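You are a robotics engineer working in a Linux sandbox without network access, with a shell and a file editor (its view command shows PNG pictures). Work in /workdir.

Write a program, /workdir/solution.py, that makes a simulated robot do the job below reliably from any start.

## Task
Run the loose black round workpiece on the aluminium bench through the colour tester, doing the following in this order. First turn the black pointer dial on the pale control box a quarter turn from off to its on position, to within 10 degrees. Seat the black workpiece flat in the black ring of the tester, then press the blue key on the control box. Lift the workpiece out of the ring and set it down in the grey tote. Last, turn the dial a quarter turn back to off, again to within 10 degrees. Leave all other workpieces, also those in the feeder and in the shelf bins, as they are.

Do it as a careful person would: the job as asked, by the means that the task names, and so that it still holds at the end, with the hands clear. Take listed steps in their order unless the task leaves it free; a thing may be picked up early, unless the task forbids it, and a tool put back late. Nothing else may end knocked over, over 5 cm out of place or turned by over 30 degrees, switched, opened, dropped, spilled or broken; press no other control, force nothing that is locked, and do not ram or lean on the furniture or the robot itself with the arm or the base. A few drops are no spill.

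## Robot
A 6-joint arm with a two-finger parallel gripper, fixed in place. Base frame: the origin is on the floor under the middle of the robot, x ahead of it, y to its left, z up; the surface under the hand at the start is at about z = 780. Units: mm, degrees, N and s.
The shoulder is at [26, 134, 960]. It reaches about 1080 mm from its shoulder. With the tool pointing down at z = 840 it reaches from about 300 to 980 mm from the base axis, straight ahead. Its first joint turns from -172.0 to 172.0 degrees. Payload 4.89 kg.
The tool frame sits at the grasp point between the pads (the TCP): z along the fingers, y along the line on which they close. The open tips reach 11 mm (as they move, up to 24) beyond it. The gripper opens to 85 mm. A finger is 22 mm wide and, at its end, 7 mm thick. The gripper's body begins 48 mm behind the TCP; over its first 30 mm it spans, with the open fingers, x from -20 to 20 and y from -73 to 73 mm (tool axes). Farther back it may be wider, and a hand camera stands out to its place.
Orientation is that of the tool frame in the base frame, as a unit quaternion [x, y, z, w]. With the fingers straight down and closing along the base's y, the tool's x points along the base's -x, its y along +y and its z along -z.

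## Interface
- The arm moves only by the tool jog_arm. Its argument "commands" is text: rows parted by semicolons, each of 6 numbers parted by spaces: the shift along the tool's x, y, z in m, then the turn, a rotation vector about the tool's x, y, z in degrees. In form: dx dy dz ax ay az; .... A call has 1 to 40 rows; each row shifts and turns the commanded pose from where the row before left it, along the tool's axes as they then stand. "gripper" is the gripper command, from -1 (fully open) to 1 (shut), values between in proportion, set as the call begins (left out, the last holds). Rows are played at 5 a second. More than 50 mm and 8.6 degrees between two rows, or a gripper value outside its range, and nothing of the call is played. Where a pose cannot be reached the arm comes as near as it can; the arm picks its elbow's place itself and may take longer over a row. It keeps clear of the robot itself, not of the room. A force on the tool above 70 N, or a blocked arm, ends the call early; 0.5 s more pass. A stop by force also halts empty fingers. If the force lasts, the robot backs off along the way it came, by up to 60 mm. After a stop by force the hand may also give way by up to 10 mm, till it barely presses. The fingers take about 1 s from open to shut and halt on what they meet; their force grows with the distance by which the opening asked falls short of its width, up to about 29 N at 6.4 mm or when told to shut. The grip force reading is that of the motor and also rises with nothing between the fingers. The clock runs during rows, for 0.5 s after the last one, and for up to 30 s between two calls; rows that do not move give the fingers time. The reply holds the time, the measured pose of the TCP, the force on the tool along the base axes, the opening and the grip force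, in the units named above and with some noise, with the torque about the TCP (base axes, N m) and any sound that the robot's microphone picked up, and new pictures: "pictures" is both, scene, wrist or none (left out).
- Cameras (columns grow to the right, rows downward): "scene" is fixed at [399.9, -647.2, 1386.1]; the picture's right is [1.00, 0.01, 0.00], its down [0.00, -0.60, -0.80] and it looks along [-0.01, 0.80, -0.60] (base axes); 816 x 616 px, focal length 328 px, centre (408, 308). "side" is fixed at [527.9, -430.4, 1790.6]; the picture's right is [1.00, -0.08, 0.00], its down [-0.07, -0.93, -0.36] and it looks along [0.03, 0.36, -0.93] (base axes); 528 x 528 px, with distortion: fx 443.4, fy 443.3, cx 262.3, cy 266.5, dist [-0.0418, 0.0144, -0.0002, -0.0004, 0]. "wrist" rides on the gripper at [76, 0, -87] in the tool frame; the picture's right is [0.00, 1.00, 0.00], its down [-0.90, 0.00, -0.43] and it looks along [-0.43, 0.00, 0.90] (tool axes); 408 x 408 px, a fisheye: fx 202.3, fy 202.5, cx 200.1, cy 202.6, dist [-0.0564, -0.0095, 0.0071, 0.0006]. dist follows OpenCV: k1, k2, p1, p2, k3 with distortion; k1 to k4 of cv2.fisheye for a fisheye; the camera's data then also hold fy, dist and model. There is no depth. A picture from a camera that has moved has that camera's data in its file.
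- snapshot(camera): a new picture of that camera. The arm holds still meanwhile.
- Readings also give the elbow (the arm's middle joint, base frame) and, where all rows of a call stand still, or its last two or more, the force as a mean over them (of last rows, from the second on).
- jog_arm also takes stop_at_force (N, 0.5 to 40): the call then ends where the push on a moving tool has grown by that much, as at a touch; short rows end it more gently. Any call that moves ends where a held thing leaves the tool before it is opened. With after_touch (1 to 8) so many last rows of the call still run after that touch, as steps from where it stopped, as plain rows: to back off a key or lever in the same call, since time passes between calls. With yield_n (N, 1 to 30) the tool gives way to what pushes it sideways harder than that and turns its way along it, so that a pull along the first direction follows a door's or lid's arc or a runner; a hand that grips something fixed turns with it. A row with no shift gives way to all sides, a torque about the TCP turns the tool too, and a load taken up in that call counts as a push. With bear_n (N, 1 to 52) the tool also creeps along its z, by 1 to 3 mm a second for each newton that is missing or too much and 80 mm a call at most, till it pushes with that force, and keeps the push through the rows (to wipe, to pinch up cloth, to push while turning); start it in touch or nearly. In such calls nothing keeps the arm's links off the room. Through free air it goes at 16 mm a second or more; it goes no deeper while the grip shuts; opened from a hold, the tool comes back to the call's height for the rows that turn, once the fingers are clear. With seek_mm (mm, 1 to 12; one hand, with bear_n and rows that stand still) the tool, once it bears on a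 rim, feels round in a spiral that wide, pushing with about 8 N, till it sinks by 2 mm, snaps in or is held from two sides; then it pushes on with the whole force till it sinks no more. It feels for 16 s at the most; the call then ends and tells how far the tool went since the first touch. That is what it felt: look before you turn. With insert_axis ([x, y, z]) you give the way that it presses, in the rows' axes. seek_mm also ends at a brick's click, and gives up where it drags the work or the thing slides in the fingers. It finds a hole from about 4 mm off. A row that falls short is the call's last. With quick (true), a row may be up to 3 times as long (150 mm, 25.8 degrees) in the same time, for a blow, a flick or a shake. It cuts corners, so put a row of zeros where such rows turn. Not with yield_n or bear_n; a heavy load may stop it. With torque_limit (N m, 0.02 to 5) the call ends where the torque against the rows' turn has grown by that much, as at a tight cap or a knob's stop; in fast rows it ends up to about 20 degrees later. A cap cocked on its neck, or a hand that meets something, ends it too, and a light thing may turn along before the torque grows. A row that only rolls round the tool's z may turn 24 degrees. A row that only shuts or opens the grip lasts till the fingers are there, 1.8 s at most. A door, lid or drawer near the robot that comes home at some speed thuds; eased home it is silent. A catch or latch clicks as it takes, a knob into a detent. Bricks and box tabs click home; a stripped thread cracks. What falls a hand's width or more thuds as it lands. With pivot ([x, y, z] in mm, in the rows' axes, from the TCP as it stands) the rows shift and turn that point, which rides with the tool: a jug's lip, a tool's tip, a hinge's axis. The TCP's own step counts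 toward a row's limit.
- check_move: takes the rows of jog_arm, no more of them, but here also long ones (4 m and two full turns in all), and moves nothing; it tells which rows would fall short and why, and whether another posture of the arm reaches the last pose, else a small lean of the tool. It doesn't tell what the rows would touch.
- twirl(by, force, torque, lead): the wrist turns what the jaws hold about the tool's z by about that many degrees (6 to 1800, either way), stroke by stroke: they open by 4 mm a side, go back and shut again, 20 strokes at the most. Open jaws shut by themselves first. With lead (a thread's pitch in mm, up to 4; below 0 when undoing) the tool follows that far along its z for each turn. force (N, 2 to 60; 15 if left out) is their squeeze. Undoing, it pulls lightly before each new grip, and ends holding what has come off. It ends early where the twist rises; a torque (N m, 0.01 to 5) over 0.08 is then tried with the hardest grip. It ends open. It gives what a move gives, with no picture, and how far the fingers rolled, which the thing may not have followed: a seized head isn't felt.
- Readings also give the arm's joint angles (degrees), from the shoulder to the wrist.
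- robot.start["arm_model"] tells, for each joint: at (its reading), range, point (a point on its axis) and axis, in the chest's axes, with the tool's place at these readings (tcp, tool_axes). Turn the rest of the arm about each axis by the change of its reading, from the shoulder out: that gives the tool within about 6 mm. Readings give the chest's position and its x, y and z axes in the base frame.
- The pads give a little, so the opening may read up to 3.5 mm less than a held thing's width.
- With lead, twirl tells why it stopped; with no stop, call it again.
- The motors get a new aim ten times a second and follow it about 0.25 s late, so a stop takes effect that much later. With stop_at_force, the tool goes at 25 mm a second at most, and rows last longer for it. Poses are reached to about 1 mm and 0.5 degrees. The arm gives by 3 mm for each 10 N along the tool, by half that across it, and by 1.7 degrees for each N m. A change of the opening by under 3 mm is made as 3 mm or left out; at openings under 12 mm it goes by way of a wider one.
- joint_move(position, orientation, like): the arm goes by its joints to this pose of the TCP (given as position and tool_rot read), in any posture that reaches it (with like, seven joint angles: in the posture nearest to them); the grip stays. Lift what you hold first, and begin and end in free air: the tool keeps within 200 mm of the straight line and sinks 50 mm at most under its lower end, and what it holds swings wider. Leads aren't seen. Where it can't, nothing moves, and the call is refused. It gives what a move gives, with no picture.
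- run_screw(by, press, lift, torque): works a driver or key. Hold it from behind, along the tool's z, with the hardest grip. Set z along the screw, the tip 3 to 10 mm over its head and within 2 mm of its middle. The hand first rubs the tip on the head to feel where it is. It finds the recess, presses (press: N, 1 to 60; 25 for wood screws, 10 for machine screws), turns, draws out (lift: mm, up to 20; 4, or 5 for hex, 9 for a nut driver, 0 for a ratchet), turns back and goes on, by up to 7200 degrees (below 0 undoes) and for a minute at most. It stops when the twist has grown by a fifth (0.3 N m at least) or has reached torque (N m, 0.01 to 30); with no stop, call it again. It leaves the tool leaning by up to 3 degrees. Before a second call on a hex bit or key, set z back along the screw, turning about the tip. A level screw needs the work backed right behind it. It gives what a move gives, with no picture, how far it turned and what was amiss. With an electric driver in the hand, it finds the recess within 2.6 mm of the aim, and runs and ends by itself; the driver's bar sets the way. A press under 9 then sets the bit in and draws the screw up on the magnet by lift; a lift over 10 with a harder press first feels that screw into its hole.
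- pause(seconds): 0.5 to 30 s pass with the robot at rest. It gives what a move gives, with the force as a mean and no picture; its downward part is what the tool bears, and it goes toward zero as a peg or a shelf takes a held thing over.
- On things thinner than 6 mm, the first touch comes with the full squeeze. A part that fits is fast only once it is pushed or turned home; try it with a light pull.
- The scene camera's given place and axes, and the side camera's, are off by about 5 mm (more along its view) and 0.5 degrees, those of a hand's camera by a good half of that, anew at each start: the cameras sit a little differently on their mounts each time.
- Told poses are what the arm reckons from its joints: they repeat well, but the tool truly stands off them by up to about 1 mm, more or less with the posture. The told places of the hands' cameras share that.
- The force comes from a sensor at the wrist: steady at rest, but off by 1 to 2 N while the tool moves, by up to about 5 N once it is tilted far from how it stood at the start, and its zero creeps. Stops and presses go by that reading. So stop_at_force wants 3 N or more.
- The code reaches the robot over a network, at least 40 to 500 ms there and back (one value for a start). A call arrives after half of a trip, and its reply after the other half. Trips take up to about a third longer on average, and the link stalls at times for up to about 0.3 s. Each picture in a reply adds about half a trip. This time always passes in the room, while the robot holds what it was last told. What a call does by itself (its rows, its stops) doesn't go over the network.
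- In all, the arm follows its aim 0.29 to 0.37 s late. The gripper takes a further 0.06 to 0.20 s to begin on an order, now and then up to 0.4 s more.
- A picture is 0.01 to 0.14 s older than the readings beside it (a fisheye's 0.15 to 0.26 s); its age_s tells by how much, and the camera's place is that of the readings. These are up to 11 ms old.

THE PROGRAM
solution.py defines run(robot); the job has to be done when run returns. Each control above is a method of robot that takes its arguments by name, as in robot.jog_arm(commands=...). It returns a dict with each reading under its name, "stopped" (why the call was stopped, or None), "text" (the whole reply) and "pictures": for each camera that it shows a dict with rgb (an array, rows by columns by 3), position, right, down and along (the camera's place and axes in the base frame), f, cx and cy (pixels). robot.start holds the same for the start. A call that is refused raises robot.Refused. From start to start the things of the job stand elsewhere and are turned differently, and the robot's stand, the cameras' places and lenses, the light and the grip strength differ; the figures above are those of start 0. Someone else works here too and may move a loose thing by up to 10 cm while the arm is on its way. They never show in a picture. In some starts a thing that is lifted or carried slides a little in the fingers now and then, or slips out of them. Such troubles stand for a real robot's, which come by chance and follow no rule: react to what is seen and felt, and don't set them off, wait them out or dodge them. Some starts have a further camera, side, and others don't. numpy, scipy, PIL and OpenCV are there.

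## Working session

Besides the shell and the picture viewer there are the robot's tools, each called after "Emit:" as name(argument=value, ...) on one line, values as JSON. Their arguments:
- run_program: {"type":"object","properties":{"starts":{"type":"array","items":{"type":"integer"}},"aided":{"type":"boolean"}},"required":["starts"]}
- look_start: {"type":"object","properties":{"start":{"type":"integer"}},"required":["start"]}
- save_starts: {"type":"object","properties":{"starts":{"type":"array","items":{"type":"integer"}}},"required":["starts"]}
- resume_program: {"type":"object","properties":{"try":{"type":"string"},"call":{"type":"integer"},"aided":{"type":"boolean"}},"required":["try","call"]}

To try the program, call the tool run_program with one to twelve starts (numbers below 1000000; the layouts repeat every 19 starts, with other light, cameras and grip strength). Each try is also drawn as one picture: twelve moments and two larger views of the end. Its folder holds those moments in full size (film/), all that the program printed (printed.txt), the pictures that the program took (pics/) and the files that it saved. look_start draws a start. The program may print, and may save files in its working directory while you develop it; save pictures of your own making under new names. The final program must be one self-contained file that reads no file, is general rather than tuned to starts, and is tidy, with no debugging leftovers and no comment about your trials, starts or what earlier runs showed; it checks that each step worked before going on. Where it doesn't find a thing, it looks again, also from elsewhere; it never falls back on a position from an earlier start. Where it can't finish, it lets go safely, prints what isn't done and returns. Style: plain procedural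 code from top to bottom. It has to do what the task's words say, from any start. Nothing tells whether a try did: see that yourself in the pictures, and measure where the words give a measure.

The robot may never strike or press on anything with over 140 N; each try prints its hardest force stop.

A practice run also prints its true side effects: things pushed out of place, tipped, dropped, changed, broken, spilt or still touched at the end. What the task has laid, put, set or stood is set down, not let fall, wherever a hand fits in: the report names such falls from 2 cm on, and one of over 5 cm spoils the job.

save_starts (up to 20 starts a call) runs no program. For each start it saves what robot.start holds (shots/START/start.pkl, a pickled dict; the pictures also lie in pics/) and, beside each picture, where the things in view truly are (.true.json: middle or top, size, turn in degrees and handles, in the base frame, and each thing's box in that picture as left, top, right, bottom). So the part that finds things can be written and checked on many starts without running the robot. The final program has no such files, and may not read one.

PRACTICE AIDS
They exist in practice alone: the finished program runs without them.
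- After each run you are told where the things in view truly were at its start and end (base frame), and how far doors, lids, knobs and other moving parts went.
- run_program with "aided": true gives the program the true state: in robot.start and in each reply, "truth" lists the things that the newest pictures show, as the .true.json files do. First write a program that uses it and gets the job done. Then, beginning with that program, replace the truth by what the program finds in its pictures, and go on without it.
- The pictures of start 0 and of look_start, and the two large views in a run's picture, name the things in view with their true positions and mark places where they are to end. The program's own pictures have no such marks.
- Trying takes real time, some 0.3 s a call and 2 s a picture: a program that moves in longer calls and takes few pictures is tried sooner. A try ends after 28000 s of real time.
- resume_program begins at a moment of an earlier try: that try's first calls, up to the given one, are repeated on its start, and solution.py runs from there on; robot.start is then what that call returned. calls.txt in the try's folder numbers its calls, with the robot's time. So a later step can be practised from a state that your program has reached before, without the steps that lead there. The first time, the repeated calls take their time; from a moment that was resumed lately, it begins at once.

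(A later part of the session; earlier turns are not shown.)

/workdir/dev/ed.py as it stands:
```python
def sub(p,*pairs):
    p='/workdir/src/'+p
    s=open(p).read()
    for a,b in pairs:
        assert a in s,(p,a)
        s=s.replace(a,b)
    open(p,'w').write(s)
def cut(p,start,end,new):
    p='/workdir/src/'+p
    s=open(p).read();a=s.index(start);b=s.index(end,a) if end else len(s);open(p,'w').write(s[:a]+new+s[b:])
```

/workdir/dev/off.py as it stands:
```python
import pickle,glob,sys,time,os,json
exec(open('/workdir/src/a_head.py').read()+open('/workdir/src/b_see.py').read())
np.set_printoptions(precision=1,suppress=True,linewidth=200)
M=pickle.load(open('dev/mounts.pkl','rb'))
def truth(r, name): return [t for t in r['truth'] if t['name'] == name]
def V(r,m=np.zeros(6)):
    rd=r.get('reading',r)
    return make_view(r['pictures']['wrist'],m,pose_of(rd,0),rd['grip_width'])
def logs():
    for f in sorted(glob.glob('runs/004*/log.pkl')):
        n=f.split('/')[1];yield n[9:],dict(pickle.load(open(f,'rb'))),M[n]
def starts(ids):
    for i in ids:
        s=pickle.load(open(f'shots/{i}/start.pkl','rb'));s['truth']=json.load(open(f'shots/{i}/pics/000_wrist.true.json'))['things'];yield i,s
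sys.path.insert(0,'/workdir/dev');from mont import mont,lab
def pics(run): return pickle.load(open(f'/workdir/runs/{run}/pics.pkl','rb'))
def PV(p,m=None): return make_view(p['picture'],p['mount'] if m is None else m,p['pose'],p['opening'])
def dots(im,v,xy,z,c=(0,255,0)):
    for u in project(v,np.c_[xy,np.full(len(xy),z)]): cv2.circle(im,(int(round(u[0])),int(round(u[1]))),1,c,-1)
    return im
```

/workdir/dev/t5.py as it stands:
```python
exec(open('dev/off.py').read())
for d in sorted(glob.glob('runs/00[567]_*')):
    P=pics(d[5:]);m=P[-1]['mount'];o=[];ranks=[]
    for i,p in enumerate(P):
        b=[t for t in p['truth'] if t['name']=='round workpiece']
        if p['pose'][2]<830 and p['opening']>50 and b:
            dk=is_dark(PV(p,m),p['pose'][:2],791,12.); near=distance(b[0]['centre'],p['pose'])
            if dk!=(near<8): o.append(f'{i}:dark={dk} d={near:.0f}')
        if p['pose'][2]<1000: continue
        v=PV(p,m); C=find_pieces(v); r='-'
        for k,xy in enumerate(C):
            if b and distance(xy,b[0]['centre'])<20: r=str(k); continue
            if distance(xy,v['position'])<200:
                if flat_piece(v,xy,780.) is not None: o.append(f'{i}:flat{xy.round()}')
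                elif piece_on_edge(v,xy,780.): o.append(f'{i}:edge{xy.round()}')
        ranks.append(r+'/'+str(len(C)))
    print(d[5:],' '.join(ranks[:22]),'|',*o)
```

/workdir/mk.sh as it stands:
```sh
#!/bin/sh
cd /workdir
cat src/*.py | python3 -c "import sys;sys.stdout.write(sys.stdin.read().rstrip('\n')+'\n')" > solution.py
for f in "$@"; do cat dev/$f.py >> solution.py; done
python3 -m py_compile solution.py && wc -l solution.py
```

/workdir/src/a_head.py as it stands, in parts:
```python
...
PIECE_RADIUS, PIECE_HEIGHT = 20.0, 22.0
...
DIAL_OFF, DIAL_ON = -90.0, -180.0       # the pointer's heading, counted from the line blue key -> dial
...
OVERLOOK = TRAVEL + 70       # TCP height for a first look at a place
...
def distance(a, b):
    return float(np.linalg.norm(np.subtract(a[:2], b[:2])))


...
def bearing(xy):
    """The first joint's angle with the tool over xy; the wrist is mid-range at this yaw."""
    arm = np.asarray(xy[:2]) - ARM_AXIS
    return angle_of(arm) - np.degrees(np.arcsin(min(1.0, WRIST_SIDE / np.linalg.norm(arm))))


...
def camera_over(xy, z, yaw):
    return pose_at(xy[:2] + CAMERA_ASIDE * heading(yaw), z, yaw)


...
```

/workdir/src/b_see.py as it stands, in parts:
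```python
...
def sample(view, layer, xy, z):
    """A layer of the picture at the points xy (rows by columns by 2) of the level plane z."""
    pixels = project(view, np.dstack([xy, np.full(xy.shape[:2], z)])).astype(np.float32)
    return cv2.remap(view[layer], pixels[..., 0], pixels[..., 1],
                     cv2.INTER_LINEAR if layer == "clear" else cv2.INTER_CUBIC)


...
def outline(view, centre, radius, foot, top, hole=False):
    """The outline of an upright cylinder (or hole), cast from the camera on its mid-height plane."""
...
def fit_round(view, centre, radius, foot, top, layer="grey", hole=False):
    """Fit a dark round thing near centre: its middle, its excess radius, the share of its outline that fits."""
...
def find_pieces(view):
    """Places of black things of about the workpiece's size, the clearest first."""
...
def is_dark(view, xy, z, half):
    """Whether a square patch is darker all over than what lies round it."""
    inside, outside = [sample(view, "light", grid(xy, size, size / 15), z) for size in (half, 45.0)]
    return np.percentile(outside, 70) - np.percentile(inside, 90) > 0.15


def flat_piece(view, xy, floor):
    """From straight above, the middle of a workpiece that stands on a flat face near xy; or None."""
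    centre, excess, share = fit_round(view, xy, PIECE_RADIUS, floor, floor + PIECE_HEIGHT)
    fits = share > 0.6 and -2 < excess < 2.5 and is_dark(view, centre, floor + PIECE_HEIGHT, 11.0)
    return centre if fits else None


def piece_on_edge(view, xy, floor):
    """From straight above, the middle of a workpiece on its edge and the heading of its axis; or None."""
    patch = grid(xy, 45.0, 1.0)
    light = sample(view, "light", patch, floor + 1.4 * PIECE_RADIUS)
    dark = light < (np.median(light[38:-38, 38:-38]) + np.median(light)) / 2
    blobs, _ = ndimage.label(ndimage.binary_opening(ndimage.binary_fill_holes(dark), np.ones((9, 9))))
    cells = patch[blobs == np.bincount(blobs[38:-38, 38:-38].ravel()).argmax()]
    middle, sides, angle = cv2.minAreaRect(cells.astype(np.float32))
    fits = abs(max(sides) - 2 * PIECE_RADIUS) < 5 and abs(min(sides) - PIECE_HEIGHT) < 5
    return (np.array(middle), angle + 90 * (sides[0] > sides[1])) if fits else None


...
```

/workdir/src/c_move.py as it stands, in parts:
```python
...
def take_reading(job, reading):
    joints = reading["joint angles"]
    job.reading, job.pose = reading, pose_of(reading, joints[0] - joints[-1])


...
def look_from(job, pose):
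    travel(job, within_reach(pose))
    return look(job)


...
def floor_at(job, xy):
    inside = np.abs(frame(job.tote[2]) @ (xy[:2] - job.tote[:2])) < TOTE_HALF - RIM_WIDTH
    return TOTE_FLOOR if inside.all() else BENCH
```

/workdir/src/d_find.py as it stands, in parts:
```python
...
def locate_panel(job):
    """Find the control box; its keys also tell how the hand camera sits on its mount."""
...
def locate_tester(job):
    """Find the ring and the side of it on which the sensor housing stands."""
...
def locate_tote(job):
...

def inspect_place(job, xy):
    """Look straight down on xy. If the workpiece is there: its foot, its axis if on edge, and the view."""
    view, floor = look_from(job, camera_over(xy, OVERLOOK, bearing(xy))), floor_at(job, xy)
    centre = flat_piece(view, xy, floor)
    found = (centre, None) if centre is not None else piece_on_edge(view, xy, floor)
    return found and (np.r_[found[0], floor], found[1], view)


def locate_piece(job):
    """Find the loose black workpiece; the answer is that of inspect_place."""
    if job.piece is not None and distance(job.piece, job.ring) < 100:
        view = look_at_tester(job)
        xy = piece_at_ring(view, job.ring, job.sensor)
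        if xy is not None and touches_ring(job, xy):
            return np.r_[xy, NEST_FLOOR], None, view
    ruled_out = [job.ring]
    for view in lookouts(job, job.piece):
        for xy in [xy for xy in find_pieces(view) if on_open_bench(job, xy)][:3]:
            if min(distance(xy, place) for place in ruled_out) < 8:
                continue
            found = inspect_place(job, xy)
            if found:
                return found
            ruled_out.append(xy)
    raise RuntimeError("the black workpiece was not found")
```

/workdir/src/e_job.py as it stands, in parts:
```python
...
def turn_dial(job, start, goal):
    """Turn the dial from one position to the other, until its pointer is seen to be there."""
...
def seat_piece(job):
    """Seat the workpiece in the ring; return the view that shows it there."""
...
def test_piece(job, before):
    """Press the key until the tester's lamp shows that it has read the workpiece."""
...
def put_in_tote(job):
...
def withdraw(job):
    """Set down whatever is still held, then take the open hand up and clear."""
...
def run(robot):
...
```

View /workdir/start0/pics/000_side.png

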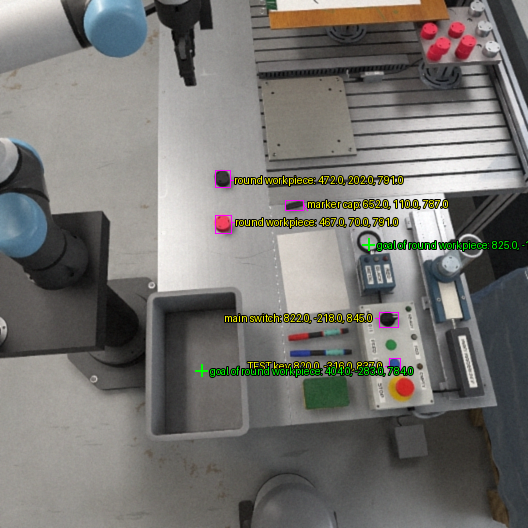

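```bash
cd /workdir && cat dev/harness.py dev/ed.py dev/mont.py rep.py; cat start0/pics/000_side.true.json 2>/dev/null | head -50; ls shots shots/0/pics; time python3 dev/t5.py
```

```text
# ======== development harness (never part of the final program)
import pickle as _pk, time as _tm, functools as _ft
_LOG = open('trace.txt', 'w'); _PICS = []; _DEPTH = [0]; _TRUTH = {}; _STACK = []
np.set_printoptions(precision=1, suppress=True, linewidth=200)
def _s(x):
    if isinstance(x, SimpleNamespace): return ''
    if isinstance(x, dict): return 'view#%s' % x.get('n')
    if isinstance(x, (float, np.floating)): return '%.2f' % x
    if isinstance(x, (tuple, list)): return '(' + ','.join(_s(v) for v in x[:8]) + ')'
    return str(x)
def _w(*a): print('  ' * _DEPTH[0] + ' '.join(map(str, a)), file=_LOG, flush=True)
def _wrap(name, leaf):
    f = globals()[name]
    def g(*a, **k):
        if not leaf: _w('>', name, *map(_s, a)); _DEPTH[0] += 1; _STACK.append(name)
        t = _tm.process_time()
        try: r = f(*a, **k)
        finally:
            if not leaf: _DEPTH[0] -= 1; _STACK.pop()
        if leaf: _w(name, *[_s(v) for v in a[:4] if not isinstance(v, SimpleNamespace)], '=', _s(r), '[%.1fs]' % (_tm.process_time() - t))
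        elif r is not None: _w('<', name, _s(r))
        return r
    globals()[name] = g
for _n in 'find_panel find_ring find_tote find_pieces measure_piece flat_piece piece_on_edge is_dark piece_at_ring lamp_brightness pointer_angle sensor_heading plan_grasp'.split(): _wrap(_n, True)
for _n in 'locate_tote locate_panel locate_tester locate_piece reach_round pick_up carry check_hold set_down turn_dial seat_piece press_key test_piece put_in_tote withdraw'.split(): _wrap(_n, False)
_look0, _take0, _run0 = look, take_reading, run
_JOB = []; _CALLS = [0]
def _truth(r):
    seen = set()
    for t in r.get('truth') or []:
        if t['name'] not in seen: _TRUTH[t['name']] = t
        seen.add(t['name'])
def look(job):
    r = job.robot.snapshot(camera='wrist'); _CALLS[0] += 1; _truth(r)
    v = make_view(r['pictures']['wrist'], job.mount, job.pose, job.reading['grip_width']); v['n'] = len(_PICS)
    _PICS.append(dict(picture=r['pictures']['wrist'], mount=job.mount, pose=job.pose, opening=job.reading['grip_width'], truth=r.get('truth'), where=_STACK[-1] if _STACK else ''))
    b = [t for t in r.get('truth') or [] if t['name'] == 'round workpiece']
    _w('look #%d' % v['n'], *(['true piece', b[0]['centre'], b[0].get('tilt')] if b else []))
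    return v
def take_reading(job, r):
    _take0(job, r)
    if not _JOB: _JOB.append(job)
    else: _CALLS[0] += 1
    _w('c%d t%.0f' % (_CALLS[0], r['clock']), job.pose, 'w', r['grip_width'], 'F', r['ft_force'], r.get('heard') or '', (r['stopped'] or '')[:90])
def run(robot):
    try: _run0(robot)
    finally:
        _pk.dump(_PICS, open('pics.pkl', 'wb'))
        _w('JOB', {k: v for k, v in vars(_JOB[0]).items() if k not in ('robot', 'reading')})
def sub(p,*pairs):
    p='/workdir/src/'+p
    s=open(p).read()
    for a,b in pairs:
        assert a in s,(p,a)
        s=s.replace(a,b)
    open(p,'w').write(s)
def cut(p,start,end,new):
    p='/workdir/src/'+p
    s=open(p).read();a=s.index(start);b=s.index(end,a) if end else len(s);open(p,'w').write(s[:a]+new+s[b:])
import pickle,sys,cv2,numpy as np
def mont(ims,cols,path):
    ims=list(ims)
    h=max(i.shape[0] for i in ims);w=max(i.shape[1] for i in ims)
    ims=[cv2.copyMakeBorder(i,0,h-i.shape[0],0,w-i.shape[1],cv2.BORDER_CONSTANT) for i in ims]
    while len(ims)%cols: ims.append(np.zeros_like(ims[0]))
    cv2.imwrite(path,np.vstack([np.hstack(ims[k:k+cols]) for k in range(0,len(ims),cols)])[...,::-1])
def lab(im,t):
    im=np.ascontiguousarray(im).copy();cv2.putText(im,str(t),(3,14),0,0.5,(255,255,0),1);return im
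if __name__=='__main__':
    L=pickle.load(open(sys.argv[1],'rb'))
    ims=[lab(r['pictures']['wrist']['rgb'],t) for t,r in L if 'wrist' in r['pictures']]
    mont(ims,4,'v/m.png')
import sys,glob,re
for d in sorted(glob.glob(f'/workdir/runs/{sys.argv[1]}_*')):
    T=open(d+'/trace.txt').read(); pr=open(d+'/printed.txt').read().strip()
    c=lambda s:len(re.findall(s,T))
    stops=[m for m in re.findall(r'\[ ?[\d.]+ +[-\d.]+ +([\d.]+) .*stopped in row \d+: the (\w+)',T)]
    print(d.split('/')[-1],'looks',c('look #'),'reach',c('> reach_round'),'set',c('> set_down'),'key',c('> press_key'),'clicks',c('click'),'tote',c('find_tote'),'panel',c('find_panel')-4,'ring',c('find_ring')-1,'None',c('measure_piece.*None'),'stops',' '.join(z+w[0] for z,w in stops),'lamp',re.findall(r'lamp_b.*= ([\d.]+)',T),'grasp',[' '.join(x.split()[3::2]) for x in re.findall(r'plan_grasp.*= \[(.*?)\]',T)],pr[-200:])
shots:
0
1
10
11
12
13
14
15
16
17
18
2
3
4
5
6
7
8
9

shots/0/pics:
000_scene.json
000_scene.png
000_scene.true.json
000_side.json
000_side.png
000_side.true.json
000_wrist.json
000_wrist.png
000_wrist.true.json
005_start4 0/9 4/13 0/7 0/7 0/7 -/3 0/4 -/4 0/4 0/4 0/9 2/12 0/10 0/9 0/8 0/11 | 1:flat[ 388. -513.] 6:flat[222. 146.] 12:flat[ 426. -255.] 18:flat[ 438. -264.] 23:flat[ 425. -256.]
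006_start0 0/10 0/9 0/6 -/9 0/8 | 5:flat[ 486. -160.]
006_start1 0/8 0/9 -/6 0/8 0/6 0/10 |
006_start13 0/10 0/9 -/7 0/9 0/6 0/9 | 0:flat[ 355. -326.] 0:flat[ 285. -166.] 5:flat[ 367. -304.] 9:flat[ 355. -325.]
006_start14 0/6 0/7 -/5 0/7 0/5 0/7 | 6:flat[389. -49.] 6:flat[ 317. -339.]
006_start16 0/11 0/9 0/12 0/10 0/8 | 5:flat[ 505. -121.] 8:flat[ 505. -122.] 12:flat[ 507. -121.]
006_start3 0/10 0/10 5/8 0/8 0/7 0/10 |
006_start5 0/8 0/9 0/5 0/9 0/7 0/9 |
006_start6 0/7 0/7 -/5 0/7 0/4 0/8 | 5:flat[ 424. -305.]
007_start15 0/7 0/5 -/3 0/6 -/6 0/7 0/2 0/6 0/3 0/3 0/6 0/5 0/3 0/5 0/5 0/8 0/4 -/2 0/4 0/4 0/4 0/2 | 10:flat[ 507. -230.] 39:edge[604.  62.] 46:edge[606.  63.] 51:edge[606.  63.] 68:edge[606.  62.] 76:flat[591.  69.] 77:edge[607.  62.]
007_start2 0/7 0/6 0/5 0/9 0/10 0/7 0/4 0/8 0/5 0/4 0/4 0/6 0/4 0/3 0/4 -/7 1/7 0/5 3/7 2/7 -/1 2/5 | 0:flat[ 473. -260.] 16:flat[ 828. -229.] 21:edge[655.  60.] 31:flat[246. -94.]
007_start7 0/7 0/6 -/5 0/7 0/3 0/6 0/1 0/2 0/1 0/2 0/1 0/4 0/1 0/3 0/1 0/2 0/1 |
007_start9 0/11 0/11 -/5 0/9 0/7 0/10 0/3 0/3 0/5 0/5 0/4 0/3 0/3 0/3 0/3 0/3 0/3 0/3 0/4 0/3 0/3 | 5:flat[ 486. -138.] 9:flat[ 490. -137.] 10:flat[ 270. -231.] 20:edge[660.  61.] 25:edge[658.  62.] 35:edge[659.  61.] 39:flat[ 833. -216.] 45:edge[650.  59.]
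real	1m11.970s
user	1m13.885s
sys	0m7.557s
```

```bash
cd /workdir && cat > dev/t7.py <<'E'
exec(open('dev/off.py').read())
rows=[];ims=[]
for d in sorted(glob.glob('runs/00[567]_*')):
    P=pics(d[5:]);m=P[-1]['mount']
    for i,p in enumerate(P):
        b=[t for t in p['truth'] if t['name']=='round workpiece']
        if p['pose'][2]<950 or abs(p['pose'][4:]).max()>3 or 30<p['opening']<45: continue
        v=PV(p,m); C=find_pieces(v)
        for k,xy in enumerate(C):
            true=bool(b and distance(xy,b[0]['centre'])<20)
            dist=distance(xy,v['position'])
            if dist>(120 if true else 200): continue
            c,ex,sh=fit_round(v,xy,20,780.,802.)
            if sh<0.5 or not -3<ex<3.5: continue
            pts,n=outline(v,c,20,780.,802.)
            i_=sample(v,'light',(pts-4*n)[None],791.)[0];o_=sample(v,'light',(pts+4*n)[None],791.)[0]
            con=o_-i_
            rows.append((true,d[5:],i,dist,ex,sh,is_dark(v,c,802.,11.),*np.percentile(con,[10,25,50]),np.median(i_),np.median(v['light']), b[0].get('tilt') if true else None))
pickle.dump(rows,open('v/rows.pkl','wb'))
for r in sorted(rows,key=lambda r:(r[0],r[8])):
    if r[0] or r[6]: print(*[('%.2f'%x if isinstance(x,(float,np.floating)) else x) for x in r])
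E
python3 dev/t7.py > v/t7.txt; grep -c ^True v/t7.txt; grep ^False v/t7.txt | tail -30; grep ^True v/t7.txt | head -30
```

```text
91
False 006_start14 23 173.06 0.47 0.53 True 0.02 0.09 0.27 4.31 4.26 None
False 006_start13 9 173.41 -1.86 0.65 True 0.06 0.10 0.17 4.37 4.61 None
False 007_start9 19 175.07 0.93 0.54 True 0.03 0.10 0.13 4.64 4.76 None
False 006_start3 13 117.09 0.06 0.60 True -0.25 0.10 0.51 3.84 4.65 None
False 007_start9 11 84.43 1.15 0.57 True 0.06 0.10 0.18 4.08 4.75 None
False 007_start2 9 114.79 0.99 0.51 True -0.16 0.10 0.51 3.72 4.67 None
False 006_start13 0 116.52 0.87 0.67 True -0.18 0.11 0.52 3.88 4.75 None
False 007_start9 12 176.07 1.75 0.53 True 0.04 0.11 0.20 3.44 5.03 None
False 007_start9 0 88.74 -0.68 0.56 True 0.06 0.11 0.33 3.98 4.65 None
False 006_start13 0 175.23 -0.64 0.65 True 0.09 0.12 0.17 4.54 4.75 None
False 006_start13 0 181.70 3.01 0.60 True 0.02 0.12 0.30 4.33 4.75 None
False 006_start1 9 167.28 -2.70 0.60 True 0.06 0.12 0.20 4.24 4.53 None
False 006_start1 0 166.56 -2.72 0.54 True 0.05 0.13 0.17 4.40 4.67 None
False 007_start9 5 87.89 1.10 0.62 True 0.06 0.13 0.31 3.97 4.65 None
False 005_start4 10 146.92 -2.25 0.56 True 0.04 0.13 0.40 3.53 4.74 None
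False 007_start2 29 60.76 0.83 0.60 True 0.05 0.13 0.33 3.92 4.60 None
False 006_start1 5 119.43 -0.55 0.56 True -0.10 0.13 0.56 3.72 4.62 None
False 006_start14 10 156.33 -0.58 0.60 True 0.09 0.14 0.19 3.73 4.50 None
False 006_start13 9 119.54 0.81 0.58 True -0.15 0.14 0.58 3.67 4.61 None
False 006_start1 13 116.91 -0.41 0.54 True -0.13 0.14 0.60 3.83 4.62 None
False 006_start14 23 118.97 -2.39 0.58 True 0.12 0.15 0.19 3.61 4.26 None
False 007_start9 9 91.74 -0.92 0.71 True 0.10 0.15 0.36 4.01 4.70 None
False 006_start0 12 88.32 -2.97 0.62 True 0.11 0.16 0.26 4.03 4.62 None
False 006_start0 5 88.61 -1.52 0.65 True 0.11 0.16 0.24 4.02 4.61 None
False 007_start2 43 181.30 3.36 0.69 True 0.06 0.18 0.26 3.82 4.43 None
False 006_start0 0 88.79 -0.51 0.54 True 0.13 0.18 0.26 4.06 4.61 None
False 006_start16 5 112.38 -0.88 0.68 True 0.11 0.18 0.28 4.02 4.50 None
False 006_start0 8 87.15 -2.40 0.58 True 0.10 0.18 0.31 4.06 4.66 None
False 006_start16 12 115.78 -0.71 0.68 True 0.15 0.20 0.27 3.91 4.40 None
False 006_start16 8 113.66 -1.28 0.67 True 0.17 0.21 0.25 3.98 4.43 None
True 007_start2 47 84.36 -1.93 0.64 True 0.09 0.16 0.68 4.19 4.60 90
True 007_start2 32 77.60 -1.67 0.53 True 0.10 0.18 0.56 4.33 4.67 90
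True 007_start15 69 1.48 0.99 0.79 True -0.00 0.39 0.77 4.03 4.49 163
True 006_start16 21 76.71 -0.01 0.92 True 0.38 0.45 0.49 3.42 4.17 0
True 005_start4 32 78.39 -0.03 0.94 True 0.38 0.45 0.52 3.66 4.33 0
True 006_start14 23 78.19 0.08 0.81 True 0.41 0.46 0.53 3.53 4.26 0
True 006_start6 22 76.06 0.37 0.99 True 0.41 0.46 0.55 3.83 4.40 0
True 006_start13 22 78.83 0.04 0.94 True 0.41 0.48 0.62 3.69 4.34 0
True 006_start0 21 78.57 0.07 0.99 True 0.44 0.49 0.54 3.49 4.22 0
True 007_start15 54 72.57 -0.95 0.60 True 0.26 0.52 0.80 4.01 4.64 163
True 007_start15 67 4.55 1.11 0.76 True 0.22 0.52 0.92 3.78 4.56 163
True 006_start3 22 75.00 0.16 1.00 True 0.36 0.52 0.61 3.60 4.20 0
True 007_start15 91 78.68 -0.41 0.56 True 0.38 0.56 0.82 3.84 4.57 163
True 006_start1 22 75.74 -0.02 0.93 True 0.51 0.58 0.64 3.52 4.30 0
True 007_start15 68 71.99 -0.72 0.60 True 0.33 0.59 0.80 3.96 4.64 163
True 007_start15 87 73.97 -0.15 0.56 True 0.38 0.60 0.73 3.88 4.60 163
True 007_start15 72 75.32 -0.01 0.56 True 0.26 0.60 0.84 3.88 4.56 163
True 007_start9 19 73.55 -0.26 0.97 True 0.49 0.61 1.03 4.18 4.76 0
True 007_start15 70 73.19 0.07 0.56 True 0.39 0.61 0.75 3.96 4.63 163
True 007_start15 51 75.50 -0.02 0.61 True 0.44 0.61 0.76 3.85 4.62 163
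True 006_start5 22 77.52 -0.09 0.93 True 0.54 0.62 0.67 3.33 4.19 0
True 007_start15 57 71.52 -0.06 0.54 True 0.29 0.63 0.77 3.94 4.59 163
True 007_start15 75 75.44 -0.16 0.54 True 0.33 0.63 0.78 3.97 4.62 163
True 007_start15 60 71.58 -0.24 0.68 True 0.23 0.63 0.75 4.00 4.60 163
True 007_start15 62 72.10 -0.62 0.54 True 0.32 0.63 0.81 3.86 4.55 163
True 007_start15 43 60.42 0.74 0.85 True 0.46 0.63 1.01 3.74 4.60 163
True 007_start15 89 73.51 0.24 0.75 True 0.45 0.63 0.77 3.94 4.64 163
True 007_start15 79 71.67 -0.16 0.58 True 0.42 0.64 0.80 3.78 4.55 163
True 007_start15 44 70.63 0.09 0.62 True 0.45 0.64 0.78 3.98 4.63 163
True 007_start15 46 73.50 0.30 0.65 True 0.35 0.64 0.79 3.94 4.60 163
```

```bash
cd /workdir && cat > /tmp/e.py <<'E'
exec(open('/workdir/dev/ed.py').read())
cut('b_see.py','def flat_piece','def piece_on_edge','''def flat_piece(view, xy, floor):
    """From straight above, the middle of a workpiece that stands on a flat face near xy; or None."""
    centre, excess, share = fit_round(view, xy, PIECE_RADIUS, floor, floor + PIECE_HEIGHT)
    points, normals = outline(view, centre, PIECE_RADIUS, floor, floor + PIECE_HEIGHT)
    inside, outside = sample(view, "light", np.array([points - 4 * normals, points + 4 * normals]),
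                             floor + PIECE_HEIGHT / 2)
    stands_out = np.percentile(outside - inside, 25) > 0.28 and is_dark(view, centre, floor + PIECE_HEIGHT, 11.0)
    return centre if stands_out and share > 0.6 and -2 < excess < 2.5 else None


''')
sub('b_see.py',('fits = abs(max(sides) - 2 * PIECE_RADIUS) < 5 and abs(min(sides) - PIECE_HEIGHT) < 5','fits = abs(max(sides) - 2 * PIECE_RADIUS) < 4 and -2.5 < min(sides) - PIECE_HEIGHT < 5'))
cut('d_find.py','def inspect_place','def locate_piece','''def inspect_place(job, xy):
    """Look straight down on xy. If the workpiece is there: its foot, its axis if on edge, and the view."""
    view, floor = look_from(job, camera_over(xy, OVERLOOK, bearing(xy))), floor_at(job, xy)
    centre = flat_piece(view, xy, floor)
    if centre is not None:
        return np.r_[centre, floor], None, view
    fallen = piece_on_edge(view, xy, floor) if job.hold is not None else None
    return fallen and (np.r_[fallen[0], floor], fallen[1], view)


''')
cut('e_job.py','def run(robot)',None,'''def run(robot):
    job = SimpleNamespace(robot=robot, mount=np.zeros(6), piece=None, hold=None, shut=False)
    take_reading(job, robot.start)
    job.aim = job.pose
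    to_do = ["turn the dial on", "seat the workpiece", "press the blue key",
             "set the workpiece in the tote", "turn the dial off"]
    try:
        locate_panel(job)
        locate_tester(job)
        locate_tote(job)
        turn_dial(job, DIAL_OFF, DIAL_ON)
        to_do.remove("turn the dial on")
        seated = seat_piece(job)
        to_do.remove("seat the workpiece")
        test_piece(job, seated)
        to_do.remove("press the blue key")
        put_in_tote(job)
        to_do.remove("set the workpiece in the tote")
    except (RuntimeError, robot.Refused) as trouble:
        print(f"Stopped: {trouble}.")
    try:
        withdraw(job)
        if "turn the dial on" not in to_do:     # the tester is not left switched on, whatever else failed
            turn_dial(job, DIAL_ON, DIAL_OFF)
            to_do.remove("turn the dial off")
            withdraw(job)
    except (RuntimeError, robot.Refused) as trouble:
        print(f"Stopped: {trouble}.")
    if to_do:
        print(f"Not done: {', '.join(to_do)}.")
''')
E
python3 /tmp/e.py && ./mk.sh harness
```

```text
1000 solution.py
```

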